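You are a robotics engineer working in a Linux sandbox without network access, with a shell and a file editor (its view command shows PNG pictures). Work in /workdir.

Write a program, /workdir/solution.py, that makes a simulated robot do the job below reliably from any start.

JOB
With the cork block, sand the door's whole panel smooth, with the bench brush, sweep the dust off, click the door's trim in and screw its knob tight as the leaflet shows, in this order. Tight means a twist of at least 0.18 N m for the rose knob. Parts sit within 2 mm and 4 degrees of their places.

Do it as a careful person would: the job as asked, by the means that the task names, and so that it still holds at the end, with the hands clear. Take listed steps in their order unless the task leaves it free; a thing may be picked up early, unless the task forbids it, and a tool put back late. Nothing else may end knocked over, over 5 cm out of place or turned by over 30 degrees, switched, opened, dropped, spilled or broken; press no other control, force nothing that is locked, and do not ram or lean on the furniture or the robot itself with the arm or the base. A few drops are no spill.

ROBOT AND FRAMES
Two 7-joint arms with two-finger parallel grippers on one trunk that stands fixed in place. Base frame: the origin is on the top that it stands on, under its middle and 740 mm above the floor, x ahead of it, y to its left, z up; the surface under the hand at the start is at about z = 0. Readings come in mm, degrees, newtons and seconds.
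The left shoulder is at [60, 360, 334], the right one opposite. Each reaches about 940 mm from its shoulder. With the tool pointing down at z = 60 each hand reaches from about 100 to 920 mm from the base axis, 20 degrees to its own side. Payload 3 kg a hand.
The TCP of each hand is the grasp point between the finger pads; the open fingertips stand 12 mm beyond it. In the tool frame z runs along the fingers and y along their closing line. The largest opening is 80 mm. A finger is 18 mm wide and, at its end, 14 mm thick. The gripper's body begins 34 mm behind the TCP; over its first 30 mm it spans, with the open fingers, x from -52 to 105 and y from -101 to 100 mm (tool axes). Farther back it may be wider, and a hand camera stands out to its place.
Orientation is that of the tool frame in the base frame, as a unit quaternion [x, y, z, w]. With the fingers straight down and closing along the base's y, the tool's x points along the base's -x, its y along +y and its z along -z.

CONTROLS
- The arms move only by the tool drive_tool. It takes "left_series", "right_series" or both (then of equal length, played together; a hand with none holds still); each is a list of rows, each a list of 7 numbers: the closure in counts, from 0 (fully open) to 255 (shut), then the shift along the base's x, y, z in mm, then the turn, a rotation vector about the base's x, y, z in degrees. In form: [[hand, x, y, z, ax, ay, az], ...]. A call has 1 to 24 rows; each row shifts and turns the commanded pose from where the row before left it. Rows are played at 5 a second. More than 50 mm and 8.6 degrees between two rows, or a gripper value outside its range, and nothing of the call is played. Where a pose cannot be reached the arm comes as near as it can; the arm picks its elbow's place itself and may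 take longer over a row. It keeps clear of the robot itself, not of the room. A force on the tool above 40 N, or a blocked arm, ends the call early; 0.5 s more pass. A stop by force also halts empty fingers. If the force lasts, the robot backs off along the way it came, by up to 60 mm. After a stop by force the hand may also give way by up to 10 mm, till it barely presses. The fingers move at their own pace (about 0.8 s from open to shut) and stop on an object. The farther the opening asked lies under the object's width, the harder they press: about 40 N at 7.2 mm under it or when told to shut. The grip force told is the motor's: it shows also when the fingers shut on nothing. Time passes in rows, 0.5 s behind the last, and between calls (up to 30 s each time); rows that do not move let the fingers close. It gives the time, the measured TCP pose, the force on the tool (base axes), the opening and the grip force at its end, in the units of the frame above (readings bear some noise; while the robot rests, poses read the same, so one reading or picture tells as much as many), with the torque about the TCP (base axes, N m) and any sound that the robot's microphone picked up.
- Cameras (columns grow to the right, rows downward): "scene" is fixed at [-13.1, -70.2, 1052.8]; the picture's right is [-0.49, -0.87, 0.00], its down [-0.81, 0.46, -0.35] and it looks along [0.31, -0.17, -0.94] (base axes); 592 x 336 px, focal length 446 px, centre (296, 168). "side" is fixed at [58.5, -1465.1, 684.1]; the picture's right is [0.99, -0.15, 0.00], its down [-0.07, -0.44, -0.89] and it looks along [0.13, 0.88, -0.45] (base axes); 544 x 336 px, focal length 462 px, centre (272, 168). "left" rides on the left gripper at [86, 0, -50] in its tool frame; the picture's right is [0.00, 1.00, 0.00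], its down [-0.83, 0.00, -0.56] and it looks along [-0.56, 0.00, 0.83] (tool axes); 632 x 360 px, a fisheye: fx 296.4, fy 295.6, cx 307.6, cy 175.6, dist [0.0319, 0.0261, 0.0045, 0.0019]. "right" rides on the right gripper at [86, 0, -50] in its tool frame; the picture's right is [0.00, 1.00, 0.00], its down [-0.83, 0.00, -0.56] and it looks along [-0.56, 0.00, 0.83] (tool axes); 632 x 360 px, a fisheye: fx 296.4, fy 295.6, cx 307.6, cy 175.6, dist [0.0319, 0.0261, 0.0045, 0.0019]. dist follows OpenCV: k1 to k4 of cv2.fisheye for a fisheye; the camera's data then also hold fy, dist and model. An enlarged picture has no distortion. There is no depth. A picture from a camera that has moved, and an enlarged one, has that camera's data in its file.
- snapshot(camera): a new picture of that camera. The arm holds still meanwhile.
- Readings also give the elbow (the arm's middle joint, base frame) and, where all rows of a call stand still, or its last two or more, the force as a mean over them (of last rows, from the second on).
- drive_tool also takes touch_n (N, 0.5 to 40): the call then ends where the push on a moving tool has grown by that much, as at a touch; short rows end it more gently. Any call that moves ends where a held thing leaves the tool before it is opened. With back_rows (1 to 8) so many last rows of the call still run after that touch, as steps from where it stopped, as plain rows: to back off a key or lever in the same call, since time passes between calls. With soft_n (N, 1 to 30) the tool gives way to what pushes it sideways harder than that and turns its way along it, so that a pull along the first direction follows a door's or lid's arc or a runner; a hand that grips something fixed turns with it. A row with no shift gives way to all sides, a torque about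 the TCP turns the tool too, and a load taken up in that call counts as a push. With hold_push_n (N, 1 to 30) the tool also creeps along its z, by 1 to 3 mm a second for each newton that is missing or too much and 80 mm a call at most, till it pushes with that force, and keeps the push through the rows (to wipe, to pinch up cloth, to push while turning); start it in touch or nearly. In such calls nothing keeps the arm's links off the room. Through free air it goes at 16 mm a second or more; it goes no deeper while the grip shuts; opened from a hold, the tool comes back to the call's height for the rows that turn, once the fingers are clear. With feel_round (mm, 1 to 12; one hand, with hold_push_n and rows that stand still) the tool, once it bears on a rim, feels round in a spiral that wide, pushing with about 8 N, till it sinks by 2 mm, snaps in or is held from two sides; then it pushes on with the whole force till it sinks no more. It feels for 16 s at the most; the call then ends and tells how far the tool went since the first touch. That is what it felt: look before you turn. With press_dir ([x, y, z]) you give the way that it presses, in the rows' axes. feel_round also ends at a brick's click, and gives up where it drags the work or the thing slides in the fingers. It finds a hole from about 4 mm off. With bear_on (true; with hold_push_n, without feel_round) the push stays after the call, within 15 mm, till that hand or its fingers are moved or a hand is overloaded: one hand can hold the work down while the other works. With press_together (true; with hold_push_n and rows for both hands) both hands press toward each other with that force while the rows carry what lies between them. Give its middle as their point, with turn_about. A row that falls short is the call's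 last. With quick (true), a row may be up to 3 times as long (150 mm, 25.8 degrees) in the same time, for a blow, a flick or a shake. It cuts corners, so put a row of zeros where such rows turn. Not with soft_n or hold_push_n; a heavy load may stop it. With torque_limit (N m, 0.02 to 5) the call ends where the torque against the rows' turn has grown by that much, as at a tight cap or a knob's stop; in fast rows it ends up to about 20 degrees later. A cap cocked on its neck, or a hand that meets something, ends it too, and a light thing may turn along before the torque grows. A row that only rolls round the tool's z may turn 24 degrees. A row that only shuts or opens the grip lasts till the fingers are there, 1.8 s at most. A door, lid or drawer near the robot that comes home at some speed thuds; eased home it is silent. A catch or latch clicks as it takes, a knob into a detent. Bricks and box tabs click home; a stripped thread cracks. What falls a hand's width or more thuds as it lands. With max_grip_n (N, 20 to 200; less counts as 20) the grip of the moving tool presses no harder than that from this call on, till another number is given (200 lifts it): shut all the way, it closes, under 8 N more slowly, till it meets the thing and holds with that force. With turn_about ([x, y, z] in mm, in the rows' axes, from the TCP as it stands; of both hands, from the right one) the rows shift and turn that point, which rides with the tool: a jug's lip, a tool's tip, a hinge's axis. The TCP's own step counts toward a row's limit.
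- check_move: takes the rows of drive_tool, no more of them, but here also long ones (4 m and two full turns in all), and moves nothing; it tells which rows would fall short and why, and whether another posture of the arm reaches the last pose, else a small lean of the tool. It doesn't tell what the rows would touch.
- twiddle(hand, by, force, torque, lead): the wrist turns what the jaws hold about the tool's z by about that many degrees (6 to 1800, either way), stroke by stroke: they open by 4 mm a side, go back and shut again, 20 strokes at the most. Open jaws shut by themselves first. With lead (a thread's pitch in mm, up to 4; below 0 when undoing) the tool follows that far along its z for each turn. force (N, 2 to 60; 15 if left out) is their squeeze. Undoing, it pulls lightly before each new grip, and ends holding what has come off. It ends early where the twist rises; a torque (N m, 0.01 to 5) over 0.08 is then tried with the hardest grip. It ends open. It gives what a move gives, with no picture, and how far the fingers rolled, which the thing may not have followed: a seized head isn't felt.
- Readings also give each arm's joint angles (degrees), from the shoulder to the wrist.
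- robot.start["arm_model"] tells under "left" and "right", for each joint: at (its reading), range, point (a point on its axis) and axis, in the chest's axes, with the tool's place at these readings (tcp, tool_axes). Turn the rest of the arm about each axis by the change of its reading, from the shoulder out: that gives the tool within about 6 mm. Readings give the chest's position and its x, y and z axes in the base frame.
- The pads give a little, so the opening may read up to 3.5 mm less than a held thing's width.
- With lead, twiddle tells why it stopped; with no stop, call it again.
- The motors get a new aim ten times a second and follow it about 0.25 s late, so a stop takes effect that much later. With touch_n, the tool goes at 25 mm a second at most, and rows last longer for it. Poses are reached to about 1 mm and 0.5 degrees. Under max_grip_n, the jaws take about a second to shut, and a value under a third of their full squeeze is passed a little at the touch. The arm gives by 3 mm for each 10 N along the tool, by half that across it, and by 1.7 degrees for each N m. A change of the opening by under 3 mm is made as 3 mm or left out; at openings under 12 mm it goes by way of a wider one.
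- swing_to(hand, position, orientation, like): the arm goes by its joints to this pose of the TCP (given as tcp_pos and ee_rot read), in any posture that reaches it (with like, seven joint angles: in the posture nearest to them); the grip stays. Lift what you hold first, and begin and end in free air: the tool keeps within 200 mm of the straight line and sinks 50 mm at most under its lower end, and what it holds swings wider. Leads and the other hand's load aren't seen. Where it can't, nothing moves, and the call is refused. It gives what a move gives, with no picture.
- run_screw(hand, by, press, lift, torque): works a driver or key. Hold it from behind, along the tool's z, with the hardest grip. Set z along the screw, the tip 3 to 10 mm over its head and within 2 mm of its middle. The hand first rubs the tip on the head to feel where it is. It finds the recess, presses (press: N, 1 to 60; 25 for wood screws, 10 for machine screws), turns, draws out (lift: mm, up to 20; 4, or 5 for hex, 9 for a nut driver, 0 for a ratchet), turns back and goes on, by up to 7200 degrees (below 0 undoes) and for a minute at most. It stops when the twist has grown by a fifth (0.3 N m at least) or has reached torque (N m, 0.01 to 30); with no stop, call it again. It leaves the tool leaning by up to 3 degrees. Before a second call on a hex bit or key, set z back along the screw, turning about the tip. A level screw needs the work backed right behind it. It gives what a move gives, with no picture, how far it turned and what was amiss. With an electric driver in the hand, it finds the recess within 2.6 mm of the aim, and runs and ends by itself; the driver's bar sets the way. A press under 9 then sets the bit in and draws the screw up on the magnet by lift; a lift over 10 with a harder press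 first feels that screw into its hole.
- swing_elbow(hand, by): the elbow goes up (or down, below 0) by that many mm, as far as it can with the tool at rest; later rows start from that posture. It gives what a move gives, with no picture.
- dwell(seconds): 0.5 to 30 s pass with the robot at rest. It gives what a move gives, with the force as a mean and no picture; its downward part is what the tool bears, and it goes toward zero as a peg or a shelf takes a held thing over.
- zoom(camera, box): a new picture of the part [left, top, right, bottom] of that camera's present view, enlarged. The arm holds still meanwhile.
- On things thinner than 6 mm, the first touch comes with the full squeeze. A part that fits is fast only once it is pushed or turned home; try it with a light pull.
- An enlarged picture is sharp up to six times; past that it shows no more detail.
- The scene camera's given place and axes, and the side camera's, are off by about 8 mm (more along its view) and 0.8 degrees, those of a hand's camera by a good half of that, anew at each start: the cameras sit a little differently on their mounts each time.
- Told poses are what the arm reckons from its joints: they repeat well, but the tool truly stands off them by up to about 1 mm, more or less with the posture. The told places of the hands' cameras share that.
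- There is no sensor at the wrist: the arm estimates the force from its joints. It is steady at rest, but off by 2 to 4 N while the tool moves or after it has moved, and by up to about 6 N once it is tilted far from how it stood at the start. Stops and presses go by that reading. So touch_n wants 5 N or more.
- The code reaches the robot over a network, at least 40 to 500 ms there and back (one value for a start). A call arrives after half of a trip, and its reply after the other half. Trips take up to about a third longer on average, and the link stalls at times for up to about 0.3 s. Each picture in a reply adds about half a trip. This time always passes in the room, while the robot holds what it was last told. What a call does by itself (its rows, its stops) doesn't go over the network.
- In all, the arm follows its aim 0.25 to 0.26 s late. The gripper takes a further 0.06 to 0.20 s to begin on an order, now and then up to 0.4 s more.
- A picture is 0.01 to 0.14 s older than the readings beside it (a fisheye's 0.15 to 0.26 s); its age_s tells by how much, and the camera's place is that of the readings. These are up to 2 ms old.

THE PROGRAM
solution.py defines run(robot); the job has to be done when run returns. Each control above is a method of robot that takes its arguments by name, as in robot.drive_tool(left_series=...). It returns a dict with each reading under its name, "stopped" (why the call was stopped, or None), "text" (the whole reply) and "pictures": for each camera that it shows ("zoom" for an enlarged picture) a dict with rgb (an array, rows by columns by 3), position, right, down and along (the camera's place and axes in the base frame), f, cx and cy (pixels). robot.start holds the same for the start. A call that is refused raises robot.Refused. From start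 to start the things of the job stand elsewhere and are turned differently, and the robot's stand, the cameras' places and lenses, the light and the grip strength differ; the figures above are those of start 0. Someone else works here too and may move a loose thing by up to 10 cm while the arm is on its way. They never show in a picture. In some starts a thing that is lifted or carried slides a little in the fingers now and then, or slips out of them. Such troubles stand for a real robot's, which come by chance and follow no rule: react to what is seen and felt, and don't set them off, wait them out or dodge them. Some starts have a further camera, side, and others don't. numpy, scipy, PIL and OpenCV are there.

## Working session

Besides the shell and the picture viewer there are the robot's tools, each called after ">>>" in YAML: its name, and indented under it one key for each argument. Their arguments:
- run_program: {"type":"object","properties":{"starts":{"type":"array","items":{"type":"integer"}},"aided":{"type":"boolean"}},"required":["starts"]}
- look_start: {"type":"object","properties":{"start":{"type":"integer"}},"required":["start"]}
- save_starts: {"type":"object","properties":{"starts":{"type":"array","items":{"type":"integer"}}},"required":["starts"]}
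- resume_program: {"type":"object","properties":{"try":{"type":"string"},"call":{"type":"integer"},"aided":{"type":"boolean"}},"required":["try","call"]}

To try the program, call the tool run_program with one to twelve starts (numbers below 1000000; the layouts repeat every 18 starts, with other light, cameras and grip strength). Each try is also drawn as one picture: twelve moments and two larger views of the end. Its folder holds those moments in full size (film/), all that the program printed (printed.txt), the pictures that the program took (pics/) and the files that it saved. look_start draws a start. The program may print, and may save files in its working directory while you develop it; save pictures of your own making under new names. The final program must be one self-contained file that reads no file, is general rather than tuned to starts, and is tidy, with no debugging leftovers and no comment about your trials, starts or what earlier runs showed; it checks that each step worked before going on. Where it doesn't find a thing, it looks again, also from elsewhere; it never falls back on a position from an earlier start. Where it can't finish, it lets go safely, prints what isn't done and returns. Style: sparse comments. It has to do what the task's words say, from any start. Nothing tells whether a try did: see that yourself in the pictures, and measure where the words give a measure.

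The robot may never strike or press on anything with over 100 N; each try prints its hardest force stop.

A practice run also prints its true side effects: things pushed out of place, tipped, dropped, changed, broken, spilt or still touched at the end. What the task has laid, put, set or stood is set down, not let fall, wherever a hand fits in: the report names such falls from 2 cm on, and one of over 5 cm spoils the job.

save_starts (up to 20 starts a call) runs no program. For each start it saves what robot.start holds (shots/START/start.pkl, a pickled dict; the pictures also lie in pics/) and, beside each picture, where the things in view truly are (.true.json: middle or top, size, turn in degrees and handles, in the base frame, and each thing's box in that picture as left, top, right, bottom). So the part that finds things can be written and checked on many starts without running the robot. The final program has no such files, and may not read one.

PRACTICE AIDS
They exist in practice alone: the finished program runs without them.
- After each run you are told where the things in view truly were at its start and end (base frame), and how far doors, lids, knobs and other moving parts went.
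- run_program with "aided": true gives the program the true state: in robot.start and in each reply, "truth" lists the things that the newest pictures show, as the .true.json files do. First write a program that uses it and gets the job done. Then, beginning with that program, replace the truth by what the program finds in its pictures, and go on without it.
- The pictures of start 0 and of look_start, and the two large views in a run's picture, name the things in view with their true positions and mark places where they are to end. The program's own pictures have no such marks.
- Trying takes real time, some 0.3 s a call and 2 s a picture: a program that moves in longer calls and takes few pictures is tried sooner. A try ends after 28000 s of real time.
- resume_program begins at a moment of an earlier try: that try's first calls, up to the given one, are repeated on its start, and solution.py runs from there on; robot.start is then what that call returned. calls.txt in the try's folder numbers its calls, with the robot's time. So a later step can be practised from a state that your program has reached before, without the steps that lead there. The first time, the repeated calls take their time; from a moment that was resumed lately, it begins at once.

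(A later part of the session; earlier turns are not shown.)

```bash
cd /workdir && cat src/a_base.py src/b_view.py src/c_arm.py
```

```text
"""Sand and sweep the door's panel, click its trim in and screw its knob on.

Poses are 4x4 matrices in the base frame (mm, degrees). A hand's frame has its origin at the TCP,
z up out of the wrist, y along the closing line and x pointing away from the hand's camera.
"""
from collections import namedtuple
from contextlib import suppress
from functools import partial
from itertools import product

import cv2
import numpy as np
from numpy.linalg import inv, norm
from scipy.ndimage import gaussian_filter1d, map_coordinates
from scipy.optimize import least_squares
from scipy.spatial.transform import Rotation as Rot

# Length, width and height of each kind of thing; its frame lies in the middle of its underside.
SIZE = {'rose': (30, 30, 12), 'long strip': (184, 14, 12), 'short strip': (108, 14, 12), 'plate': (66, 28, 10),
        'cork block': (96, 54, 40), 'brush': (104, 36, 50), 'knob': (31, 31, 50), 'holder': (56, 56, 26)}
TRIM = ('rose', 'long strip', 'short strip', 'plate')
TOOLS = ('cork block', 'brush')
RELIEF = {'rose': 8, 'long strip': 4, 'short strip': 4, 'plate': 1}
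# Outlines from above, made of rectangles, of the things that look different once they are tipped over.
OUTLINES = {'rose': [[(-15, 15, -15, 15)], [(-9, 3, -15, 15), (2, 6, -11, 11), (5, 9, -7, 7)]],
            'cork block': [[(-48, 48, -27, 27)], [(-48, 48, -20, 20)]],
            'brush': [[(-52, 52, -18, 18)], [(-52, 52, -25, 25)]]}
# The share of a tool's side that its paper or bristles take up.
SOLE = {'cork block': 0.38, 'brush': 0.6}
# The knob's radius at several heights, and the tilts at which it can rest: on its stud, its side, its edge and its top.
KNOB_PROFILE = ((17, 8.6), (30, 15), (40.5, 15.3), (45.5, 14), (50, 8.8))
LEANING, LYING, ON_EDGE, ON_TOP = 68, 90, 137, 180
HEAD_RADIUS, HEAD_HEIGHT, STUD_LENGTH, TWIST = 15.5, 39, 18, 0.3
# The door's frame lies on the middle of its panel; the knob's end is towards -y.
DOOR, PANEL, HOLE = (-105, 105, -196, 144), (52.5, 90), (0, -163)
JIG = [(-120, 120, -224, 172, -30, -18), (-90, 90, -221, 169, -18, -6), (*DOOR, -18, 0)]
DOOR_HEIGHT, POCKET_DEPTH, PLAY = 30, 5, 1.25
POCKETS = ([('rose', x, y, 0) for y in (-112, 112) for x in (-74, 74)]
           + [('long strip', x, 0, -90) for x in (-74, 74)]
           + [('short strip', 0, y, 0) for y in (-112, 112)] + [('plate', *HOLE, 0)])
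FLIP = np.diag([-1.0, 1.0, -1.0])
MOUNT = np.array([[0, 0.8275, 0.5614, -86], [1, 0, 0, 0], [0, 0.5614, -0.8275, 50], [0, 0, 0, 1]])
FINGERTIP = 12
HAND_BOXES = [(-20, 20, -103, 103, 34, 125), (20, 54, -18, 18, 46, 88), (-108, -20, -15, 15, 50, 100),
              (-50, 50, -90, 90, 115, 160), (-50, 50, -50, 50, 160, 290)]
FOLDED, STRETCHED = 232, 680
ELBOW_INWARD = np.array([108, 80, -85, 20, 90, 0, -55])
HIGH, CLOSE_UP, MEETING = 360, 110, (470, 0, 260)
# Where the bench is looked at, from the door: on its right, on its left, over it, and then elsewhere.
SPOTS = [(65, -310), (65, 320), (65, 0), (-10, 250), (130, 360), (-10, -360), (130, -260)]

Thing = namedtuple('Thing', 'kind pose')


class Failed(Exception):
    """A step could not be done."""


def pose(p=(0, 0, 0), yaw=0.0, pitch=0.0, roll=0.0):
    T = np.eye(4)
    T[:3, :3] = Rot.from_euler('ZYX', [yaw, pitch, roll], degrees=True).as_matrix()
    T[:3, 3] = p
    return T


def nudge(v):
    return pose(v[:3], *v[3:6])


def angles(T):
    return Rot.from_matrix(T[:3, :3]).as_euler('ZYX', degrees=True)


def carry(T, points):
    return np.asarray(points, float) @ T[:3, :3].T + T[:3, 3]


def raised(T, dz):
    return pose((0, 0, dz)) @ T


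def wrap(angle, period=360):
    return (angle + period / 2) % period - period / 2


def apart(A, B):
    return norm(A[:2, 3] - B[:2, 3])


def corners(x0, x1, y0, y1, z0, z1):
    return np.array(list(product((x0, x1), (y0, y1), (z0, z1))), float)


def seat(pocket):
    """Frame of a pocket's mouth in the door's frame."""
    return pose((pocket[1], pocket[2], 0), pocket[3])


def box_of(kind):
    length, width, height = SIZE[kind]
    return -length / 2, length / 2, -width / 2, width / 2, 0, height + RELIEF.get(kind, 0)


def block(size):
    return corners(-size[0] / 2, size[0] / 2, -size[1] / 2, size[1] / 2, 0, size[2])


def grid(*axes):
    return np.stack(np.meshgrid(*axes), -1).reshape(-1, len(axes)).astype(float)


def finger_boxes(width):
    return [(-x, x, *sorted((side * (width / 2 + near), side * (width / 2 + far))), low, high) for side in (-1, 1)
            for x, near, far, low, high in ((9, 0, 14, -FINGERTIP, 8), (11, 2, 20, 8, 16), (11, 7, 26, 16, 35))]


class View:
    """A picture from a hand's camera, with the mounting error of that camera taken out."""

    def __init__(self, picture, hand, error, width, white):
        self.picture, self.rgb, self.hand = picture, picture['rgb'], hand.copy()
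        axes = np.stack([picture[k] for k in ('right', 'down', 'along')], 1)
        self.hand[:3, :3] = Rot.from_matrix(axes @ MOUNT[:3, :3].T).as_matrix()
        self.frame = self.hand @ MOUNT @ nudge(error)
        self.eye = self.frame[:3, 3]
        self.blue = self.rgb[..., 2].astype(np.float32)
        self.logs = np.log(cv2.GaussianBlur(self.rgb.astype(np.float32), (0, 0), 1) + 4) - np.float32(white)
        red, self.light, blue = np.moveaxis(self.logs, -1, 0)
        # Bench and door have no yellowness; gold has much of it and the pink knob less than none.
        self.yellow, self.warm = 2 * self.light - red - blue, red - blue
        self.gold = np.clip(self.yellow, 0, 0.5) * 2 * (red > self.light)
        self.hidden = np.zeros(self.blue.shape, bool)
        for box in finger_boxes(width) + [(-20, 20, -103, 103, 34, 50)]:
            self.hidden |= self.cover(carry(self.hand, corners(*box)), 6)

    def project(self, points):
        c = self.picture
        x, y, z = np.moveaxis(carry(inv(self.frame), points), -1, 0)
        if 'dist' in c:
            r = np.hypot(x, y) + 1e-9
            t = np.arctan2(r, z)
            scale = t * np.polyval([*c['dist'][::-1], 1], t * t) / r
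        else:
            scale = 1 / np.maximum(z, 1e-3)
        return np.stack([c['cx'] + c['f'] * scale * x, c['cy'] + c.get('fy', c['f']) * scale * y], -1)

    def ground(self, uv, z):
        """Where the rays through pixels of an enlarged picture meet the height z."""
        c = self.picture
        rays = np.c_[(np.reshape(uv, (-1, 2)) - (c['cx'], c['cy'])) / c['f'], np.ones(np.size(uv) // 2)] @ self.frame[:3, :3].T
        return self.eye + rays * ((z - self.eye[2]) / rays[:, 2:])

    def cover(self, points, grow=0):
        """The pixels that the hull of these points covers."""
        hull = cv2.convexHull(np.clip(self.project(points), -1e4, 1e4).round().astype(np.int32))
        mask = cv2.fillConvexPoly(np.zeros(self.blue.shape, np.uint8), hull, 1)
        return (cv2.polylines(mask, [hull], True, 1, 2 * grow) if grow else mask) > 0

    def inside(self, uv, margin=0):
        return ((uv > margin) & (uv < np.array(self.rgb.shape[1::-1]) - 1 - margin)).all(-1)

    def flat(self, image, frame, half, step):
        """The image laid onto the xy plane of a frame; rows run along y and columns along x."""
        x, y = np.meshgrid(*[np.arange(-round(h / step), round(h / step) + 1) * step for h in half])
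        uv = self.project(carry(frame, np.stack([x, y, 0 * x], -1))).astype(np.float32)
        return cv2.remap(image, uv[..., 0], uv[..., 1], cv2.INTER_LINEAR)

    def edges(self, image, lines, reach):
        """Where the image rises most steeply across each model line, within reach mm of it."""
        points, tangents, outward = lines
        uv = self.project(points)
        along = self.project(points + tangents) - uv
        along /= norm(along, axis=1)[:, None]
        across = along[:, ::-1] * [-1, 1]
        across *= np.sign(((self.project(points + outward) - uv) * across).sum(1))[:, None]
        per_mm = self.picture['f'] / norm(points - self.eye, axis=1)
        span = np.maximum(reach * per_mm, 4)
        offsets = np.linspace(-1, 1, 61) * span[:, None]
        at = (uv[:, None, None] + offsets[..., None, None] * across[:, None, None]
              + np.arange(-3, 4)[:, None] * along[:, None, None])
        profile = map_coordinates(image, [at[..., 1], at[..., 0]], order=1).mean(2)
        slope = gaussian_filter1d(profile, 2, axis=1, order=1)
        peak = np.clip((slope * np.hamming(121)[30:91]).argmax(1), 1, 59)
        before, top, after = (slope[np.arange(len(peak)), peak + k] for k in (-1, 0, 1))
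        shift = np.clip(0.5 * (before - after) / np.minimum(before - 2 * top + after, -1e-9), -1, 1)
        found = uv + across * ((peak + shift - 30) * span / 30)[:, None]
        free = self.inside(uv, span[:, None] + 4) & (map_coordinates(self.hidden, (uv.T[::-1] + found.T[::-1]) / 2, order=0) == 0)
        good = free & (peak > 2) & (peak < 58) & (top > 0.25 * np.percentile(top * free, 90))
        return found, across / per_mm[:, None], good, free

    def misfit(self, points, seen):
        found, across, good, _ = seen
        return ((self.project(points) - found) * across).sum(1) * good


def place_lines(T, lines):
    return carry(T, lines[0]), lines[1] @ T[:3, :3].T, lines[2] @ T[:3, :3].T


def side_lines(x0, x1, y0, y1, sign, gap):
    """Points along a rectangle with its tangents and normals."""
    rows = []
    for a, b in (((x0, y0), (x1, y0)), ((x1, y0), (x1, y1)), ((x1, y1), (x0, y1)), ((x0, y1), (x0, y0))):
        a, b = np.array([*a, 0.0]), np.array([*b, 0.0])
        length = norm(b - a)
        t = (b - a) / length
        rows += [(a + s * t, t, sign * np.cross(t, (0, 0, 1))) for s in np.linspace(2.5, length - 2.5, int(length / gap) + 3)]
    return tuple(np.array(rows).transpose(1, 0, 2))


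def pocket_lines(pocket, gap):
    length, width = (np.array(SIZE[pocket[0]][:2]) + PLAY) / 2
    return place_lines(seat(pocket), side_lines(-length, length, -width, width, 1, gap))


def join(all_lines):
    return tuple(np.concatenate(column) for column in zip(*all_lines))


def match(view, image, template, frame, half, step, yaws, method=cv2.TM_CCOEFF_NORMED):
    """Best score and pose of a template on the xy plane of a frame."""
    flat = view.flat(image, frame, (half, half), step)
    middle = (len(flat) - 1) / 2
    best = (-np.inf, None)
    for yaw in yaws:
        turned = cv2.warpAffine(flat, cv2.getRotationMatrix2D((middle, middle), yaw, 1), flat.shape[::-1])
        _, score, _, at = cv2.minMaxLoc(cv2.matchTemplate(turned, template, method))
        if score > best[0]:
            x, y = (np.array(at) + (np.array(template.shape[::-1]) - 1) / 2 - middle) * step
            best = (score, frame @ pose(yaw=yaw) @ pose((x, y, 0)))
    return best


def door_template(step):
    x, y = np.meshgrid(np.arange(-120, 121, step), np.arange(-210, 211, step))
    template = ((x > DOOR[0]) & (x < DOOR[1]) & (y > DOOR[2]) & (y < DOOR[3])).astype(np.float32)
    for pocket in POCKETS:
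        local = carry(inv(seat(pocket)), np.stack([x, y, 0 * x], -1))
        template[(abs(local[..., :2]) < np.array(SIZE[pocket[0]][:2]) / 2).all(-1)] = 0.3
    return template


def fit_pose(view, stages, lines_at, start, sigma):
    """Move a model until its lines lie on the edges of each (image, reach); gives its pose and the edges that agree."""
    v = np.zeros(6)
    for image, reach in stages:
        lines = lines_at(carry(inv(start @ nudge(v)), view.eye))
        seen = view.edges(image, place_lines(start @ nudge(v), lines), reach)

        def residuals(v):
            off = view.misfit(carry(start @ nudge(v), lines[0]), seen) * 5 / reach
            return np.r_[np.sign(off) * np.sqrt(np.log1p(off ** 2)), 2 * v / sigma]
        v = least_squares(residuals, v, x_scale=np.minimum(sigma, 1), max_nfev=20).x
    found, across, good, free = seen
    return start @ nudge(v), (found, across, good & (abs(residuals(v)[:-6]) < 1.15), free)


def agreement(seen):
    return seen[2].sum() / max(seen[3].sum(), 8)


def calibrate(views, door, firmness):
    """The door's pose and the camera's mounting error, from several views of the empty pockets."""
    lines = join([pocket_lines(pocket, 12) for pocket in POCKETS])
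    sights = []
    for view in views:
        _, rough = match(view, view.blue, door_template(2), door, 250, 2, (-3, -1, 1, 3))
        _, seen = fit_pose(view, product([view.blue], (7, 5, 3, 2, 1.2)), lambda _: lines, rough, (30, 30, 30, 5, 3, 3))
        if agreement(seen) > 0.6:
            sights.append((view, seen))
    if len(sights) < 3:
        raise Failed('the door could not be measured')

    def residuals(v):
        points = carry(door @ nudge(v[6:12]), lines[0])
        out = [v[:6] * 0.01, v[6:12] * np.maximum(firmness, (0, 0, 3, 0, 3, 3)), v[12:] * np.tile([1, 1, 1, 8, 8, 8], len(sights))]
        for (view, seen), sag in zip(sights, v[12:].reshape(-1, 6)):
            view.frame = view.hand @ MOUNT @ nudge(v[:6]) @ nudge(sag)
            out.append(view.misfit(points, seen))
        return np.concatenate(out)
    v = least_squares(residuals, np.zeros(12 + 6 * len(sights)), max_nfev=20).x
    return door @ nudge(v[6:12]), v[:6]


class Arm:
    def __init__(self, robot, side, sounds):
        self.robot, self.side, self.sounds = robot, side, sounds
        self.shoulder = np.add(robot.start['arm_model'][side]['point'][1], robot.start['chest position'])
        self.outward = np.sign(self.shoulder[1])
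        self.rest = pose((self.shoulder[0] + 280, self.shoulder[1] + 260 * self.outward, HIGH), 30 * self.outward, 20)
        self.error, self.white = np.zeros(6), np.zeros(3)
        self.closure, self.load = 0, None
        self.read(robot.start)

    def read(self, reply):
        self.reply = reply
        self.pose = pose(reply[self.side + '_tcp_pos'])
        self.pose[:3, :3] = Rot.from_quat(reply[self.side + '_ee_rot']).as_matrix() @ FLIP
        self.width, self.joints = reply[self.side + '_grip_width'], reply[self.side + '_joint angles']
        self.sounds.append(str(reply.get('heard', '')))
        return reply

    def bearing(self, p):
        return np.degrees(np.arctan2(p[1] - self.shoulder[1], p[0] - self.shoulder[0]))

    def stretch(self, T):
        """Distance from shoulder to wrist with the elbow up, and the hand's twist off the arm's plane."""
        x, y, z = (carry(T, (0, 0, 207)) - self.shoulder) @ T[:3, :3]
        return np.hypot(np.hypot(x, y) - 88, z), np.degrees(np.arctan2(y, x))

    def strain(self, T):
        distance, twist = self.stretch(T)
        return max(FOLDED - distance, 0) / 2 + max(distance - STRETCHED, 0) * 2 + max(abs(twist) - 100, 0) + abs(twist) / 40

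    def unfolded(self, T):
        """The pose, pushed away from the shoulder as far as the elbow needs."""
        outward = pose(carry(pose(yaw=self.bearing(T[:3, 3])), (2, 0, 0)))
        while self.stretch(T)[0] < FOLDED:
            T = outward @ T
        return T

    def path(self, start, target, step=40, detour=False):
        """Poses on the straight way to a target; with detour, bowed round the space too near the shoulder."""
        ends = np.array([[*T[:3, 3], *angles(T)] for T in (start, target)])
        for end in ends:
            end[3] = self.bearing(end) + wrap(end[3] - self.bearing(end))
        change = ends[1] - ends[0]
        count = int(max(norm(change[:3]) / step, norm(change[3:]) / 7.5)) + 1
        poses = [nudge(v) for v in np.linspace(*ends, count + 1)[1:-1]]
        return [self.unfolded(T) if detour else T for T in poses] + [target]

    def play(self, rows, **options):
        """Play rows; tells whether one of the options ended them, and fails on any other stop."""
        series = [[self.closure, *map(float, row)] for row in rows]
        for i in range(0, len(series), 24):
            stopped = self.read(self.robot.drive_tool(**{self.side + '_series': series[i:i + 24]}, **options))['stopped']
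            if self.load and self.width < self.load.width - 5:
                kind, self.load = self.load.kind, None
                raise Failed(f'the {kind} slipped out of the fingers')
            if stopped and not options:
                raise Failed(stopped)
            if stopped:
                return True
        return False

    def follow(self, poses, **options):
        rows = []
        for a, b in zip([self.pose] + poses, poses):
            row = np.r_[b[:3, 3] - a[:3, 3], Rot.from_matrix(b[:3, :3] @ a[:3, :3].T).as_rotvec(degrees=True)]
            parts = int(max(norm(row[:3]) / 49, norm(row[3:]) / 8.5)) + 1
            rows += [row / parts] * parts
        return self.play(rows + [np.zeros(6)], **options)

    def move(self, target, step=40, detour=False, **options):
        return self.follow(self.path(self.pose, target, step, detour), **options)

    def creep(self, poses):
        if self.follow(poses, touch_n=14):
            raise Failed('the hand met something')

    def swing(self, T, swivel):
        """High in free air: go to a pose with the elbow up (0) or swung inward (1)."""
        turn = -self.outward * self.bearing(T[:3, 3])
        like = np.array([turn, -10, 0, 140, 0, 70, turn + self.outward * angles(T)[0]]) + swivel * ELBOW_INWARD
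        self.read(self.robot.swing_to(hand=self.side, position=T[:3, 3].tolist(), like=like.tolist(),
                                      orientation=Rot.from_matrix(T[:3, :3] @ FLIP).as_quat().tolist()))

    def face(self, p):
        """From rest, turn about the shoulder towards a point; on a straight way the elbow would roll over."""
        by = self.bearing(p) - self.bearing(self.rest[:3, 3])
        self.swing(pose(self.shoulder, by) @ pose(-self.shoulder) @ self.rest, 0)

    def straighten(self, T):
        """Swing back to the usual posture if the way here has rolled the elbow or the wrist over."""
        if abs(self.joints[2]) > 30 or abs(self.joints[4]) > 120 or apart(self.pose, T) > 20:
            with suppress(self.robot.Refused):
                self.swing(T, 0)

    def roll(self, by, **options):
        count = int(abs(by) / 24) + 1
        return self.play([(0, 0, 0, 0, 0, by / count)] * count, **options)

    def settle(self, target, points, tolerance):
        """Hop down onto a pose until these points of the hand stand there; the joints stick in small side steps."""
        for hop in range(8):
            self.creep([raised(target, 7), raised(target, 7), raised(target, 3), target])
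            miss = norm((carry(self.pose, points) - carry(target, points))[:, :2], axis=1).max()
            if miss < tolerance + 0.04 * hop:
                return
        if miss > 2:
            raise Failed('the arm does not reach its place')

    def press(self, force, count, **options):
        return self.play(np.zeros((count, 6)), hold_push_n=force, press_dir=[0, 0, -1], **options)

    def sink(self, target, depth, enough):
        """Lower the held thing into an opening, feeling round for it if need be; tells whether it went in."""
        self.move(raised(target, -depth), 0.7, touch_n=9)
        if target[2, 3] - self.pose[2, 3] < enough + 1:
            self.press(9, 3, feel_round=3)
        return target[2, 3] - self.pose[2, 3] >= enough + apart(self.pose, target) / 3

    def tighten(self, torque):
        reply = self.read(self.robot.twiddle(hand=self.side, by=60, force=15, torque=torque, lead=1))
        return 'torque asked for' in (reply['stopped'] or '')

    def open_to(self, width, **options):
        self.load = None
        self.closure = int(np.clip(255 * (1 - width / 80), 0, 255))
        self.play([np.zeros(6)], **options)

    def aim(self, point, distance, yaw, pitch):
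        """The hand's pose from which its camera looks at a point."""
        T = pose(yaw=yaw, pitch=pitch)
        T[:3, 3] = point - carry(T @ MOUNT, (0, 0, distance))
        return self.unfolded(T)

    def snapshot(self):
        return View(self.robot.snapshot(camera=self.side)['pictures'][self.side], self.pose, self.error, self.width, self.white)

    def zoom(self, points):
        """An enlarged picture that takes in these points."""
        lens = self.robot.start['pictures'][self.side]
        view = View(lens, self.pose, self.error, self.width, self.white)
        view.frame = self.pose @ MOUNT @ nudge(self.error)
        uv = view.project(points)
        size = np.array(lens['rgb'].shape[1::-1])
        half = np.clip(np.ptp(uv, axis=0).max() / 2, 50, size.min() / 2)
        middle = np.clip((uv.min(0) + uv.max(0)) / 2, half, size - half)
        reply = self.robot.zoom(camera=self.side, box=[int(v) for v in (*(middle - half), *(middle + half))])
        return View(reply['pictures']['zoom'], self.pose, self.error, self.width, self.white)
```

```bash
cd /workdir && cat src/d_things.py src/e_scene.py
```

```text
def box_lines(size, eye):
    """The outline of a box as seen from a point in its own frame."""
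    limits = np.array([block(size).min(0), block(size).max(0)])
    facing = np.array([eye < limits[0], eye > limits[1]])
    rows = []
    for k, a, b in product(range(3), (0, 1), (0, 1)):
        i, j = (k + 1) % 3, (k + 2) % 3
        if facing[a, i] != facing[b, j]:
            for s in np.linspace(limits[0, k] + 1.5, limits[1, k] - 1.5, min(int(size[k] / 1.5), 40)):
                point, outward = np.zeros(3), np.zeros(3)
                point[[k, i, j]] = s, limits[a, i], limits[b, j]
                outward[[i, j]] = 2 * a - 1, 2 * b - 1
                rows.append((point, np.eye(3)[k], outward))
    return tuple(np.array(rows).transpose(1, 0, 2))


def disc(radius):
    return cv2.getStructuringElement(cv2.MORPH_ELLIPSE, (2 * int(radius) + 1,) * 2)


def blobs(mask, least):
    """Masks of the connected patches of at least so many pixels."""
    clean = cv2.morphologyEx(mask.astype(np.uint8), cv2.MORPH_OPEN, np.ones((3, 3)))
    count, labels, stats, _ = cv2.connectedComponentsWithStats(cv2.morphologyEx(clean, cv2.MORPH_CLOSE, np.ones((3, 3))))
    return [labels == i for i in range(1, count) if stats[i, cv2.CC_STAT_AREA] >= least]


def pixels(mask):
    return np.argwhere(mask)[:, ::-1].astype(float)


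def pixel_size(view, z):
    return (view.eye[2] - z) / view.picture['f']


def footprint(view, mask, z):
    """Pose, length and width of the smallest rectangle round a patch."""
    middle, sides, yaw = cv2.minAreaRect(view.ground(pixels(mask), z)[:, :2].astype(np.float32))
    return pose((*middle, z), wrap(yaw + 90 * (sides[1] > sides[0]), 180)), max(sides), min(sides)


def fit_trim(view, mask, floor):
    """The trim that best explains a gold patch lying at this height, if any does."""
    rough, length, width = footprint(view, mask, floor + 6)
    image = -view.gold * cv2.dilate(mask.astype(np.uint8), np.ones((7, 7)))
    best = (0.8, None)
    for kind in TRIM:
        size = SIZE[kind]
        if -5 < length - size[0] < 28 and -5 < width - size[1] < 28:
            T, _ = fit_pose(view, product([image], (8, 6, 2 + 4 * pixel_size(view, floor))), partial(box_lines, size),
                            raised(rough, -6), (20, 20, 1e-3, 40, 1e-3, 1e-3))
            covered = view.cover(carry(T, block(size))) & ~view.hidden
            overlap = (covered & mask).sum() / (covered | mask).sum()
            if overlap > best[0]:
                best = (overlap, Thing(kind, pose(T[:3, 3], wrap(angles(T)[0], 90 if kind == 'rose' else 180))))
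    return best[1]


def likeness(view, kind, floor):
    """How much each pixel looks like a kind of thing: by its colour, or by the cork's grain."""
    scale = 1 / pixel_size(view, floor)
    yellow = cv2.GaussianBlur(view.yellow, (0, 0), 1.5 * scale)
    if kind == 'cork block':
        grey = view.rgb.astype(np.float32).mean(2) / np.median(view.rgb.mean(2))
        grain = abs(cv2.GaussianBlur(grey, (0, 0), 0.7 * scale) - cv2.GaussianBlur(grey, (0, 0), 1.8 * scale))
        grain = cv2.medianBlur(np.clip(grain * 5000, 0, 255).astype(np.uint8), 2 * int(5 * scale) + 1)
        like = np.clip((grain - np.median(grain)) / 30, 0, 1) * np.exp(-((yellow - 0.05) / 0.1) ** 4) * (view.warm > 0.35)
    elif kind == 'brush':
        like = np.exp(-((yellow - 0.13) / 0.055) ** 2) * (view.warm > 0.35)
    elif kind == 'knob':
        like = cv2.morphologyEx(np.uint8((view.yellow < -0.17) & (view.warm > 0.1)), cv2.MORPH_CLOSE, disc(6 * scale))
    else:
        like = view.gold > 0.38
    return (like * ~view.hidden).astype(np.float32)


def locate(view, image, shape, T, half):
    """Score and pose of the shape, made of rectangles, that best covers a likeness on the xy plane of a frame."""
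    extent = abs(np.reshape(shape, (-1, 2, 2))).max((0, 2)) + 12
    for reach, step, yaws in ((half, 3, range(0, 360, 6)), (extent.max() + 20, 1, range(-5, 6))):
        x, y = np.meshgrid(*[np.arange(-(e // step), e // step + 1) * step for e in extent])
        top = np.float32(np.any([(x0 < x) & (x < x1) & (y0 < y) & (y < y1) for x0, x1, y0, y1 in shape], 0))
        score, T = match(view, image, np.where(top, 1 / top.sum(), -1 / (1 - top).sum()), T, reach, step, yaws, cv2.TM_CCORR)
    return score, T


def find_tool(view, kind, floor, centre, half):
    top = floor + SIZE[kind][2] - 3
    score, T = locate(view, likeness(view, kind, floor), [box_of(kind)[:4]], pose((*centre[:2], top)), half)
    return Thing(kind, pose((*T[:2, 3], floor), wrap(angles(T)[0], 180))) if score > 0.56 else None


def find_knob(view, foot):
    """The knob standing upright, by the middle of its pink head."""
    for mask in blobs(likeness(view, 'knob', foot), 300 / pixel_size(view, foot) ** 2):
        middle, _ = cv2.minEnclosingCircle(np.float32(view.ground(pixels(mask), foot + HEAD_HEIGHT)[:, :2]))
        if 26 < footprint(view, mask, foot + HEAD_HEIGHT)[2] < 44:
            return Thing('knob', pose((*middle, foot)))
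    return None


def ripple(view, T, length):
    """How much the brightness varies along x, in each of the bands 2 mm apart that run along a frame."""
    flat = cv2.GaussianBlur(view.flat(view.light, T, (length / 2 - 4, 12), 0.5), (0, 0), 1.5)
    return np.median(abs(np.diff(flat)), 1)[::4]


def soles(view, kind, floor):
    """The pixels that show a tool's working side: green paper or dark bristles."""
    if kind == 'cork block':
        mask = (view.yellow > 0.5) & (view.logs[..., 0] < view.light)
    else:
        mask = (view.warm < 0.28) & (view.light < np.percentile(view.light, 98) - 0.9)
    return np.float32(cv2.morphologyEx(np.uint8(mask & ~view.hidden), cv2.MORPH_CLOSE, disc(5 / pixel_size(view, floor))))


def fit_knob(view, pink, head):
    """Pose and tilt of the knob whose head is near a frame, by the convex outline of its pink part."""
    around = np.radians(np.arange(0, 360, 7.5))
    ring, p = np.c_[np.cos(around), np.sin(around)], head[:3, 3]
    model = np.concatenate([np.c_[r * ring, np.full(len(ring), z - HEAD_HEIGHT)] for z, r in KNOB_PROFILE])
    points = view.ground(pixels(pink > 0.5), p[2])
    extents = (points[norm(points - p, axis=1) < 33, :2] @ ring.T).max(0)
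    fits = []
    for tilt, yaw in [(0, angles(head)[0]), *product((LEANING, LYING, ON_EDGE), range(0, 360, 4))]:
        drawn = view.ground(view.project(carry(pose(p, yaw, tilt), model)), p[2])[:, :2]
        shift, error = np.linalg.lstsq(np.c_[ring, np.ones(len(ring))], extents - (drawn @ ring.T).max(0), rcond=None)[:2]
        fits.append((error[0] + 3 * (tilt > 0), tilt, yaw, *shift[:2]))
    _, tilt, yaw, x, y = min(fits)
    T = pose(p + (x, y, 0), yaw)
    stud_up = np.median(view.yellow[view.cover(carry(T, corners(-2, 2, -2, 2, 8, HEAD_HEIGHT)))]) > -0.13
    return T, tilt or ON_TOP * stud_up


def find_astray(view, kind, frame, half):
    """Pose and tilt of a thing that may lie any way up; tipped over, its top points along x or, if it is long, along y."""
    distance = norm(view.ground(pixels(view.blue >= 0), frame[2, 3]) - frame[:3, 3], axis=1).reshape(view.blue.shape)
    like, sole = likeness(view, kind, frame[2, 3]), soles(view, kind, frame[2, 3]) if kind in TOOLS else 0
    image = np.float32(np.where(view.hidden, 0.4, np.maximum(like, 0.8 * sole)) * np.clip(1.1 - distance / 600, 0, 1))
    frame = raised(frame, 42 if kind in TOOLS else 14)
    fits = [locate(view, image, shape, frame, half) for shape in OUTLINES.get(kind, [[box_of(kind)[:4]]])]
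    best = np.argmax([score for score, _ in fits])
    score, T = fits[best]
    if score < 0.42:
        return None
    if kind == 'knob':
        return fit_knob(view, like, pose(T[:3, 3], angles(frame)[0]))
    upright, period = True, 180
    if kind == 'rose':
        upright, period = best == 0 and ripple(view, T, 30)[4:9].mean() > 0.008, (90, 180)[best]
    elif kind in TOOLS:
        bands = view.flat(sole, T, (40, OUTLINES[kind][best][0][3]), 1).mean(1)
        upright, T = bands.mean() < 0.55 * SOLE[kind], T @ pose(yaw=180 * (bands[:15].sum() < bands[-15:].sum()))
    elif 'strip' in kind:
        bands = ripple(view, T, SIZE[kind][0])
        upright, T = bands[5:8].min() > 0.012, T @ pose(yaw=180 * (bands[:6].sum() > bands[7:].sum()))
    yaw = angles(inv(frame) @ T)[0]
    return T @ pose(yaw=wrap(yaw, period if upright or kind == 'rose' else 360) - yaw), 0 if upright else LYING


def find_feet(view, door):
    """Points where the leaflets, or the wall behind them, meet the bench."""
    frame, step = pose((*view.eye[:2], door[2, 3] - DOOR_HEIGHT)), 4
    paper = (view.warm < 0.2) & (abs(view.yellow) < 0.12) & ~view.cover(carry(door, corners(*DOOR, 0, 0)), 5)
    bench = (view.warm > 0.25) & (cv2.GaussianBlur(view.yellow, (0, 0), 2) < np.median(view.yellow) + 0.04) & ~view.hidden
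    paper, bench = (view.flat(mask.astype(np.float32), frame, (400, 400), step) for mask in (paper, bench))
    middle = len(paper) // 2
    feet = []
    for row in range(len(paper)):
        for column in middle + np.flatnonzero(paper[row, middle:] > 0.5):
            if paper[row, column:column + 15].sum() > 7:
                if bench[row, column - 5:column].sum() > 2:
                    feet.append((column - middle, row - middle, 0))
                break
    feet = np.reshape(feet, (-1, 3))
    straight = (abs(feet[:, None] - feet[None]) <= (1, 3, 0)).all(2).sum(1) >= 4
    return carry(frame, feet[straight] * step)


def find_clutter(view, floor):
    """Points on whatever else differs from the bench; a long patch counts as a post at its near end."""
    bench = np.maximum(cv2.medianBlur(np.clip(view.warm * 100, 0, 255).astype(np.uint8), 101) / 100, np.median(view.warm))
    gold = view.gold > 0.38
    points = [view.ground(pixels(mask)[::7], floor + 14) for mask in blobs(gold & ~view.hidden, 100)]
    for mask in blobs((view.warm > bench + 0.3) & ~gold & ~view.hidden, 300):
        shadow = view.ground(pixels(mask), floor) - view.eye
        outward = pose(yaw=np.degrees(np.arctan2(*shadow.mean(0)[1::-1])))
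        (near, left, _), (far, right, _) = np.percentile(shadow @ outward[:3, :3], (0, 100), axis=0)
        radius = min(right - left, far - near, 30) / 2
        height = (view.eye[2] - floor) * max(1 - (near + radius) / max(far - radius, 1), 0) + 10
        post = grid(near + np.linspace(0, 2 * radius, 5), (left + right) / 2 * near / far + np.linspace(-radius, radius, 5),
                    np.arange(0, height, 10))
        points.append(carry(outward, post) + (*view.eye[:2], floor))
    return np.concatenate(points + [np.zeros((0, 3))])


def judge_panel(view, door):
    """The share of the panel's marks that are still brown ridges, and their contrast, which dust veils."""
    logs = view.flat(cv2.GaussianBlur(view.logs, (0, 0), 1 / pixel_size(view, door[2, 3])), door, PANEL, 1)
    red, green, blue = np.moveaxis(cv2.morphologyEx(logs, cv2.MORPH_BLACKHAT, disc(12)), -1, 0)
    return np.mean((red < 1.1 * green)[green > 0.08]), np.percentile(blue, 95)


def surface(T, box, gap=5):
    """Points on the top and the sides of a box."""
    points = grid(*[np.linspace(low, high, int((high - low) / gap) + 2) for low, high in np.reshape(box, (3, 2))])
    return carry(T, points[(points == box[1::2]).any(1) | (points == box[::2])[:, :2].any(1)])


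def clearance(T, boxes, points):
    """Distance from the nearest point to the boxes of a frame; below zero where a point lies inside one."""
    limits = np.reshape(boxes, (-1, 3, 2))
    local = carry(inv(T), points)
    local = local[((local > limits.min((0, 2)) - 12) & (local < limits.max((0, 2)) + 12)).all(1)].T[:, None]
    out = np.maximum(limits[..., 0].T[..., None] - local, local - limits[..., 1].T[..., None])
    return (norm(np.maximum(out, 0), axis=0) + np.minimum(out.max(0), 0)).min(initial=12)


def crowding(T, width, points):
    return max(10 - clearance(T, HAND_BOXES + finger_boxes(width), points), 0) ** 2 / 4


class Scene:
    """The door, what has been fitted to it, and what the last survey showed round it."""

    def __init__(self, door, shoulders):
        self.door, self.floor = door, door[2, 3] - DOOR_HEIGHT
        turn, z = grid(np.radians(np.arange(-120, 121, 7)), np.arange(0, 450, 15)).T
        column = np.c_[np.where(z < 250, 103, 125)[:, None] * np.c_[np.cos(turn), np.sin(turn)], z]
        self.columns = [column + shoulder * (1, 1, 0) for shoulder in shoulders]
        self.fitted, self.things, self.feet = [], [], {}
        self.clutter = np.zeros((0, 3))

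    def over_door(self, p):
        x, y, _ = carry(inv(self.door), p)
        return DOOR[0] < x < DOOR[1] and DOOR[2] < y < DOOR[3]

    def level(self, p):
        """Height of whatever a thing at this place would rest on."""
        points = self.obstacles()
        return points[norm(points[:, :2] - p[:2], axis=1) < 6, 2].max(initial=self.floor)

    def hide(self, view, things, grow):
        for thing in things:
            view.hidden |= view.cover(carry(thing.pose, corners(*box_of(thing.kind))), grow)

    def find(self, view, kinds, centre, half):
        """The loose things of these kinds that a view shows."""
        self.hide(view, self.fitted, 3)
        things = []
        for on_door, level in enumerate((self.floor, self.door[2, 3])):
            found = [find_tool(view, kind, level, centre, half) for kind in kinds if kind in TOOLS]
            if 'knob' in kinds:
                found.append(find_knob(view, max(level, self.floor + SIZE['holder'][2] - STUD_LENGTH)))
            if set(kinds) & set(TRIM):
                found += [fit_trim(view, mask, level) for mask in blobs(likeness(view, 'trim', level), 500 / pixel_size(view, level) ** 2)
                          if self.over_door(view.ground(pixels(mask).mean(0), self.door[2, 3] + 6)[0]) == on_door]
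            things += [thing for thing in found if thing and thing.kind in kinds and self.over_door(thing.pose[:3, 3]) == on_door]
        return things

    def update(self, view, spot):
        self.feet[spot] = find_feet(view, self.door)
        self.things = self.find(view, SIZE, view.eye, 400)
        self.things += [Thing('holder', pose((*thing.pose[:2, 3], self.floor))) for thing in self.things if thing.kind == 'knob']
        self.hide(view, self.things, 5)
        view.hidden |= view.cover(carry(self.door, np.concatenate([corners(*box) for box in JIG])), 5)
        self.clutter = find_clutter(view, self.floor)

    def candidates(self, kind):
        """The things of a kind; one that lies on the door comes before all others."""
        things = [thing for thing in self.things if thing.kind == kind]
        return [thing for thing in things if self.over_door(thing.pose[:3, 3])] or things

    def obstacles(self, but=None):
        feet = np.concatenate(list(self.feet.values()))
        leaflets = (feet[:, None] + np.outer(np.arange(0, 266, 12), (0.51, 0, 1))).reshape(-1, 3)
        back = feet[:, 0].max(initial=feet[:, 0].min(initial=self.door[0, 3] + 200) + 200)
        wall = grid([back], np.arange(-900, 600, 20), np.arange(0, 700, 20))
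        points = [surface(self.door, box, 8) for box in JIG] + [self.clutter, leaflets, wall, *self.columns]
        points += [surface(thing.pose, box_of(thing.kind)) for thing in self.things + self.fitted if thing is not but]
        return np.concatenate(points)

    def free_places(self, kind, near):
        """Clear spots of the bench beside the door, round a point."""
        points, reach = self.obstacles(), SIZE[kind][0] / 2 + 35
        side = np.sign(near[1] - self.door[1, 3])
        spots = grid(self.door[0, 3] + np.arange(-100, 101, 25), self.door[1, 3] + side * np.arange(230, 381, 25), [self.floor])
        return [pose(p) for p in spots if clearance(pose(p), [(-reach, reach, -50, 50, 0, 60)], points) > 0][::2]


# For each kind: how high over its underside the fingertips end, how the hand may be turned and shifted on it,
# and the gap between it and each open finger.
GRIPS = {'rose': (5, (0, 90, 180, 270), (0,), 9),
         'long strip': (4.5, (0, 180), (-15, -30, 0), 9),
         'short strip': (4.5, (0, 180), (0, -15, 15, -30, 30), 9),
         'plate': (4, (0, 90, 180, 270), (0,), 9),
         'cork block': (14, (0, 180), (0,), 9),
         'brush': (27, (0, 180), (0,), 9),
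         'knob': (29, range(0, 360, 30), (0,), 9)}
ASTRAY_GRIPS = {'rose': (4, (0, 90, 180, 270), (0, -8, 8), 8),
                'long strip': (4, (0, 180), (0, -20, 20, -40, 40, -60, 60), 9),
                'short strip': (4, (0, 180), (0, -20, 20, -40, 40), 9),
                'plate': (3.5, (0, 90, 180, 270), (0, -8, 8), 8),
                'cork block': (20, (0, 180), (0, -20, 20), 12),
                'brush': (14, (0, 180), (0, -20, 20), 21),
                'knob': (2, (0, 180), (0,), 9)}

Grip = namedtuple('Grip', 'kind hand width opening')
Plan = namedtuple('Plan', 'cost arm thing grip place')
PITCHES, AWKWARD, WORST = (20, 10, 28, 0), 30, 90


def make_grip(kind, tips, yaw, shift, pitch, gap):
    """A grip gives the hand's pose in the thing's frame."""
    hand = pose(yaw=yaw) @ pose((shift, 0, 0), 0, pitch)
    hand[2, 3] = tips - carry(hand, corners(-9, 9, 0, 0, -FINGERTIP, 0))[:, 2].min()
    width = SIZE[kind][yaw % 180 == 0]
    return Grip(kind, hand, width, min(width + 2 * gap, 80))


def grips(kind, table, pitches):
    """Ways to hold a thing, each with its cost."""
    tips, yaws, shifts, gap = table[kind]
    for yaw, shift, pitch, narrow in product(yaws, shifts, pitches, (0, 1)):
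        grip = make_grip(kind, tips, yaw, shift, pitch, gap - 4 * narrow)
        yield abs(pitch - 17) / 10 + abs(shift - shifts[0]) / 10 + narrow + (grip.width > 60), grip


def best_plan(scene, arms, things, places, table=GRIPS, pitches=PITCHES, preference=8):
    """The easiest way to take one of these things to one of these places; the first place is preferred."""
    best = Plan(WORST, None, None, None, None)
    for thing in things:
        obstacles = scene.obstacles(but=thing)
        for (arm, change), (cost, grip) in product(arms.items(), grips(thing.kind, table, pitches)):
            pick = thing.pose @ grip.hand
            cost += change + max(arm.strain(raised(pick, dz)) for dz in (0, CLOSE_UP))
            if cost < best.cost:
                cost += max(crowding(raised(pick, dz), width, obstacles) for dz, width in ((0, grip.opening), (50, 80), (CLOSE_UP, 80)))
            for k, place in enumerate(places if cost < best.cost else []):
                put = place @ grip.hand
                total = cost + preference * (k > 0) + max(arm.strain(raised(put, dz)) for dz in (0, 40))
                if total < best.cost:
                    total += crowding(raised(put, 8), grip.width + 8, obstacles)
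                if total < best.cost:
                    best = Plan(total, arm, thing, grip, place)
    return best
```

```bash
cd /workdir && sed -n 1,270p src/f_job.py
```

```text
class Job:
    def __init__(self, robot):
        self.robot, self.sounds = robot, []
        self.left, self.right = Arm(robot, 'left', self.sounds), Arm(robot, 'right', self.sounds)
        self.arm, self.scene, self.origin = self.right, None, None
        self.last_seen, self.homes, self.dusty_contrast = {}, {}, 0
        # The kind of the thing that has been touched and is not yet known to lie safely again.
        self.astray = None

    # Getting about

    def other(self):
        return self.left if self.arm is self.right else self.right

    def arms(self, kind=None):
        """The arms that may take a thing, each with the cost of changing to it; a tool has to get back to its place."""
        arms = {self.arm: 0, self.other(): 3}
        if kind in TOOLS and kind in self.homes:
            return {min(arms, key=lambda arm: norm(self.homes[kind][:3, 3] - arm.shoulder)): 0}
        return arms

    def use(self, arm, towards):
        if arm is not self.arm:
            self.travel(self.arm.rest)
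            self.arm.straighten(self.arm.rest)
            self.arm = arm
            arm.face(towards)
        return arm

    def travel(self, target):
        """Go to a pose by the lowest of a few routes that keeps clear of everything."""
        arm = self.arm
        points = self.scene.obstacles() if self.scene else np.zeros((0, 3))
        hang = arm.load.hand[2, 3] if arm.load else FINGERTIP
        lane = self.scene.door[0, 3] if self.scene else target[0, 3]
        best = (-np.inf, None)
        for level, by_lane in product((60, 85, 130, HIGH - FINGERTIP), (False, True)):
            z = max(level + hang, arm.pose[2, 3], target[2, 3])
            start, end = (raised(T, z - T[2, 3]) for T in (arm.pose, target))
            stops = [start, end]
            if by_lane:
                stops[1:1] = [arm.unfolded(pose((min(lane - T[0, 3], 0), 0, 0)) @ T) for T in stops]
            across = [T for a, b in zip(stops, stops[1:]) for T in arm.path(a, b, 30, detour=True)]
            room = min(min(clearance(T, HAND_BOXES + finger_boxes(arm.width), points),
                           clearance(T @ inv(arm.load.hand), [box_of(arm.load.kind)], points) if arm.load else 12) for T in across)
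            if room > best[0] + 1:
                best = (room, arm.path(arm.pose, start, 25) + across + arm.path(end, target, 25))
            if room > 11:
                break
        arm.follow(best[1])

    def back_off(self):
        """After a mishap: put down what is held, and rise clear."""
        arm = self.arm
        if arm.load and not self.snapped():
            try:
                arm.move(raised(arm.pose, 30), 10)
                self.lower(self.origin)
            except Failed:
                if arm.load:
                    arm.move(raised(arm.pose, -arm.pose[2, 3]), 2, touch_n=6)
        arm.open_to(min(arm.width + 10, 80))
        arm.move(raised(arm.pose, max(130 - arm.pose[2, 3], 0)), 20)
        idle = self.other()
        if apart(idle.pose, idle.rest) > 50:
            idle.move(raised(idle.pose, HIGH - idle.pose[2, 3]))
            idle.move(idle.rest, detour=True)

    def attempt(self, step, tries=6):
        mishaps = (Failed, self.robot.Refused, ValueError, cv2.error)
        for _ in range(tries):
            try:
                if self.astray and not self.snapped():
                    self.retrieve()
                step()
                return True
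            except mishaps as trouble:
                print('Trouble:', trouble)
            try:
                self.back_off()
            except mishaps as trouble:
                print('Trouble in backing off:', trouble)
        return False

    # Looking

    def calibrate(self, arm, door, middle, stations, firmness):
        self.use(arm, door[:3, 3]).open_to(80)
        views = []
        for yaw, pitch, distance in stations:
            target = arm.aim(carry(door, (0, middle, 0)), distance, yaw, pitch)
            arm.move(target, detour=True)
            views.append(arm.zoom(carry(door, corners(-95, 95, -182, 132, 0, 0))))
        arm.move(raised(arm.pose, HIGH - arm.pose[2, 3]))
        door, arm.error = calibrate(views, door, firmness)
        white = np.median(views[0].flat(views[0].logs, door @ pose((0, 134, 0)), (80, 4), 1), (0, 1))
        arm.white = arm.white + white - white[1]
        return door

    def find_door(self):
        for arm in (self.left, self.right):
            arm.move(raised(arm.pose, HIGH - arm.pose[2, 3]))
        for arm in (self.left, self.right):
            arm.move(arm.rest, detour=True)
        arm = self.arm = self.right
        for y in (-330, -60, -560):
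            arm.move(arm.unfolded(pose((400, y, HIGH), 0, 25)), detour=True)
            view = arm.snapshot()
            score, door = match(view, view.blue, door_template(3), pose((*view.eye[:2], DOOR_HEIGHT)), 420, 3, range(0, 360, 4))
            if score > 0.65:
                break
        else:
            raise Failed('the door was not seen')
        stations = ((0, 30, 300), (0, 0, 330), (70, 10, 330), (60, 35, 280), (-70, 10, 330), (-60, 35, 280))
        door = self.calibrate(arm, door, -25, stations, 0.01)
        scene = Scene(door, [self.left.shoulder, self.right.shoulder])
        arm.move(pose((door[0, 3] + 80, door[1, 3], HIGH), 0, 10), detour=True)
        scene.feet['door'] = find_feet(arm.snapshot(), door)
        self.calibrate(self.left, door, 20, ((-10, 30, 280), (-30, 10, 330), (-110, 0, 300), (-70, 10, 250)), 1)
        self.scene = scene

    def look_down(self, point, distance, half):
        target = self.arm.aim(point, distance, 0, 34)
        if self.arm.strain(target) > 10:
            target = self.use(self.other(), point).aim(point, distance, 0, 34)
        obstacles = self.scene.obstacles()
        for _ in range(20):
            if clearance(target, HAND_BOXES + finger_boxes(80), obstacles) < 5:
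                target = pose((-10, 0, 0)) @ target
        self.travel(target)
        self.arm.straighten(target)
        self.arm.open_to(80)
        return self.arm.zoom(point + corners(-half, half, -half, half, 0, 0))

    def survey(self, spot):
        """Look over the bench from high over a spot given from the door."""
        self.scene.update(self.look_down(np.array([*self.scene.door[:2, 3] + spot, self.scene.floor]), 480, 400), spot)
        self.last_seen.update({thing.kind: spot for thing in self.scene.things})

    def choose(self, kind, places):
        """Look for a thing, from one spot after another, until there is a way to take it."""
        scene = self.scene

        def plan_for(places, **options):
            return best_plan(scene, self.arms(kind), scene.candidates(kind), places, **options)
        for spot in dict.fromkeys([self.last_seen.get(kind, SPOTS[0]), *SPOTS]):
            self.survey(spot)
            plan = plan_for(places)
            if plan.cost > AWKWARD and kind in TRIM:
                aside = plan_for(scene.free_places(kind, self.arm.pose[:3, 3]), pitches=(*PITCHES, -10, -20))
                if aside.cost + 10 < plan.cost:
                    self.take(aside)
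                    self.set_down(aside.place)
                    self.astray = None
                    self.survey(spot)
                    plan = plan_for(places)
            if plan.arm:
                return plan
        raise Failed(f'no {kind} was seen that can be taken')

    # Taking and putting down

    def grasp(self, T, grip, above):
        """Lower the open fingers round a thing until they are there or touch something, and lift it."""
        arm, pick = self.arm, T @ grip.hand
        arm.open_to(grip.opening)
        arm.move(raised(pick, above + 7), 25)
        arm.settle(raised(pick, above), np.zeros((1, 3)), 0.5)
        if arm.move(pick, 3, touch_n=12):
            # A finger has landed on something: note that for the next try, and slip past it with less room.
            tips = grid([0], np.array([-1, 1]) * (arm.width / 2 + 7), [-FINGERTIP])
            self.scene.clutter = np.r_[self.scene.clutter, carry(arm.pose, tips)]
            arm.move(raised(arm.pose, 4))
            arm.open_to(min(grip.width + 3, grip.opening))
            if arm.move(pick, 2, touch_n=8):
                arm.move(raised(arm.pose, 2))
        arm.open_to(0, max_grip_n=200)
        if arm.width < 7:
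            raise Failed(f'the fingers did not close on the {grip.kind}')
        self.origin, self.astray = T, grip.kind
        self.homes.setdefault(grip.kind, T @ pose(yaw=angles(grip.hand)[0]))
        x, _, z = carry(inv(pick), arm.pose[:3, 3])
        arm.load = grip._replace(hand=grip.hand @ pose((x, 0, z)), width=arm.width)
        arm.move(raised(arm.pose, 25), 10)

    def take(self, plan):
        """Look closely at the planned thing, grip it and check the grip."""
        arm, thing, grip = self.use(plan.arm, plan.thing.pose[:3, 3]), plan.thing, plan.grip
        self.scene.things = [other for other in self.scene.things if other is not thing]
        arm.open_to(80)
        self.travel(raised(thing.pose @ grip.hand, CLOSE_UP))
        view = arm.zoom(carry(thing.pose, block(np.add(SIZE[thing.kind], (60, 60, 0)))))
        near = [found.pose for found in self.scene.find(view, [thing.kind], thing.pose[:3, 3], 100) if apart(found.pose, thing.pose) < 12]
        if not near:
            raise Failed(f'the {thing.kind} is no longer where it was seen')
        yaw = angles(thing.pose)[0]
        T = pose(near[0][:3, 3], yaw + wrap(angles(near[0])[0] - yaw, 90))
        self.grasp(T, grip, SIZE[thing.kind][2] + 14 - GRIPS[thing.kind][0])
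        if not -4.5 < arm.width - grip.width < 1.2 or arm.load.hand[2, 3] - grip.hand[2, 3] > 3:
            raise Failed(f'the {thing.kind} does not sit right in the fingers')

    def lower(self, place):
        """Bring the held thing down on a place until it touches; tells how far over the place that was."""
        target = place @ self.arm.load.hand
        self.travel(raised(target, 22))
        if apart(self.arm.pose, target) > 15:
            raise Failed('the arm does not reach its place')
        self.arm.move(raised(target, -12), 1.5, touch_n=6)
        return self.arm.pose[2, 3] - target[2, 3]

    def release(self):
        arm = self.arm
        arm.open_to(max(arm.load.opening, arm.width + 10))
        arm.move(raised(arm.pose, 60), 15)

    def set_down(self, place):
        self.lower(place)
        self.release()

    # Recovering what has gone astray

    def seek(self, kind, near, tray):
        """Find a thing that may lie any way up, first from high up and then from right over it."""
        scene = self.scene

        def look(p, distance, reach):
            frame, half = pose((*p[:2], scene.level(p)), angles(tray)[0]), SIZE[kind][0] / 2 + reach
            view = self.look_down(frame[:3, 3], distance, half)
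            scene.hide(view, scene.fitted + [thing for thing in scene.things if thing.kind != 'holder'], 3)
            return find_astray(view, kind, frame, half)
        for p in [near] + [scene.door[:2, 3] + spot for spot in SPOTS[:3]]:
            found = look(p, 450, 220)
            found = found and look(found[0][:3, 3], 280, 45)
            if found:
                T, tilt = found
                return pose((*T[:2, 3], scene.level(T[:3, 3])), angles(T)[0]), tilt
        self.astray = None
        raise Failed(f'the {kind} was not found again')

    def pick_up(self, arm, T, grip):
        self.use(arm, T[:3, 3])
        self.travel(raised(T @ grip.hand, 80))
        self.grasp(T, grip, 45)

    def hand_over(self, kind, T):
        """Roll a long thing a quarter turn about its length by passing it from the right hand to the left."""
        giver, taker = self.right, self.left
        self.pick_up(giver, T, make_grip(kind, ASTRAY_GRIPS[kind][0], 0, 35, 0, ASTRAY_GRIPS[kind][3]))
        self.travel(pose(MEETING))
        giver.move(pose(MEETING, roll=45))
        grip = make_grip(kind, GRIPS[kind][0], 0, -35, 0, 15)
        target = giver.pose @ inv(giver.load.hand) @ pose((0, -giver.width / 2, grip.width / 2), roll=-90) @ grip.hand
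        taker.open_to(grip.opening)
        taker.face(np.add(MEETING, (0, 200, 0)))
        taker.move(target @ pose((0, 0, 90)))
        taker.move(target, 5, touch_n=14)
        taker.open_to(0, max_grip_n=200)
        if taker.width > 7:
            self.arm, taker.load = taker, grip._replace(width=taker.width)
        idle = self.other()
        idle.open_to(min(idle.width + 24, 80))
        idle.move(idle.pose @ pose((0, 0, 90)), 15)
        idle.move(idle.rest, detour=True)
        self.arm.move(pose(self.arm.pose[:3, 3]))
        self.origin = T @ pose(yaw=180 * (self.arm is taker))

    def scoop_knob(self, T, tilt):
        """Tip the knob towards leaning on its stud, from where the hand can turn it upright; tells whether it is held."""
```

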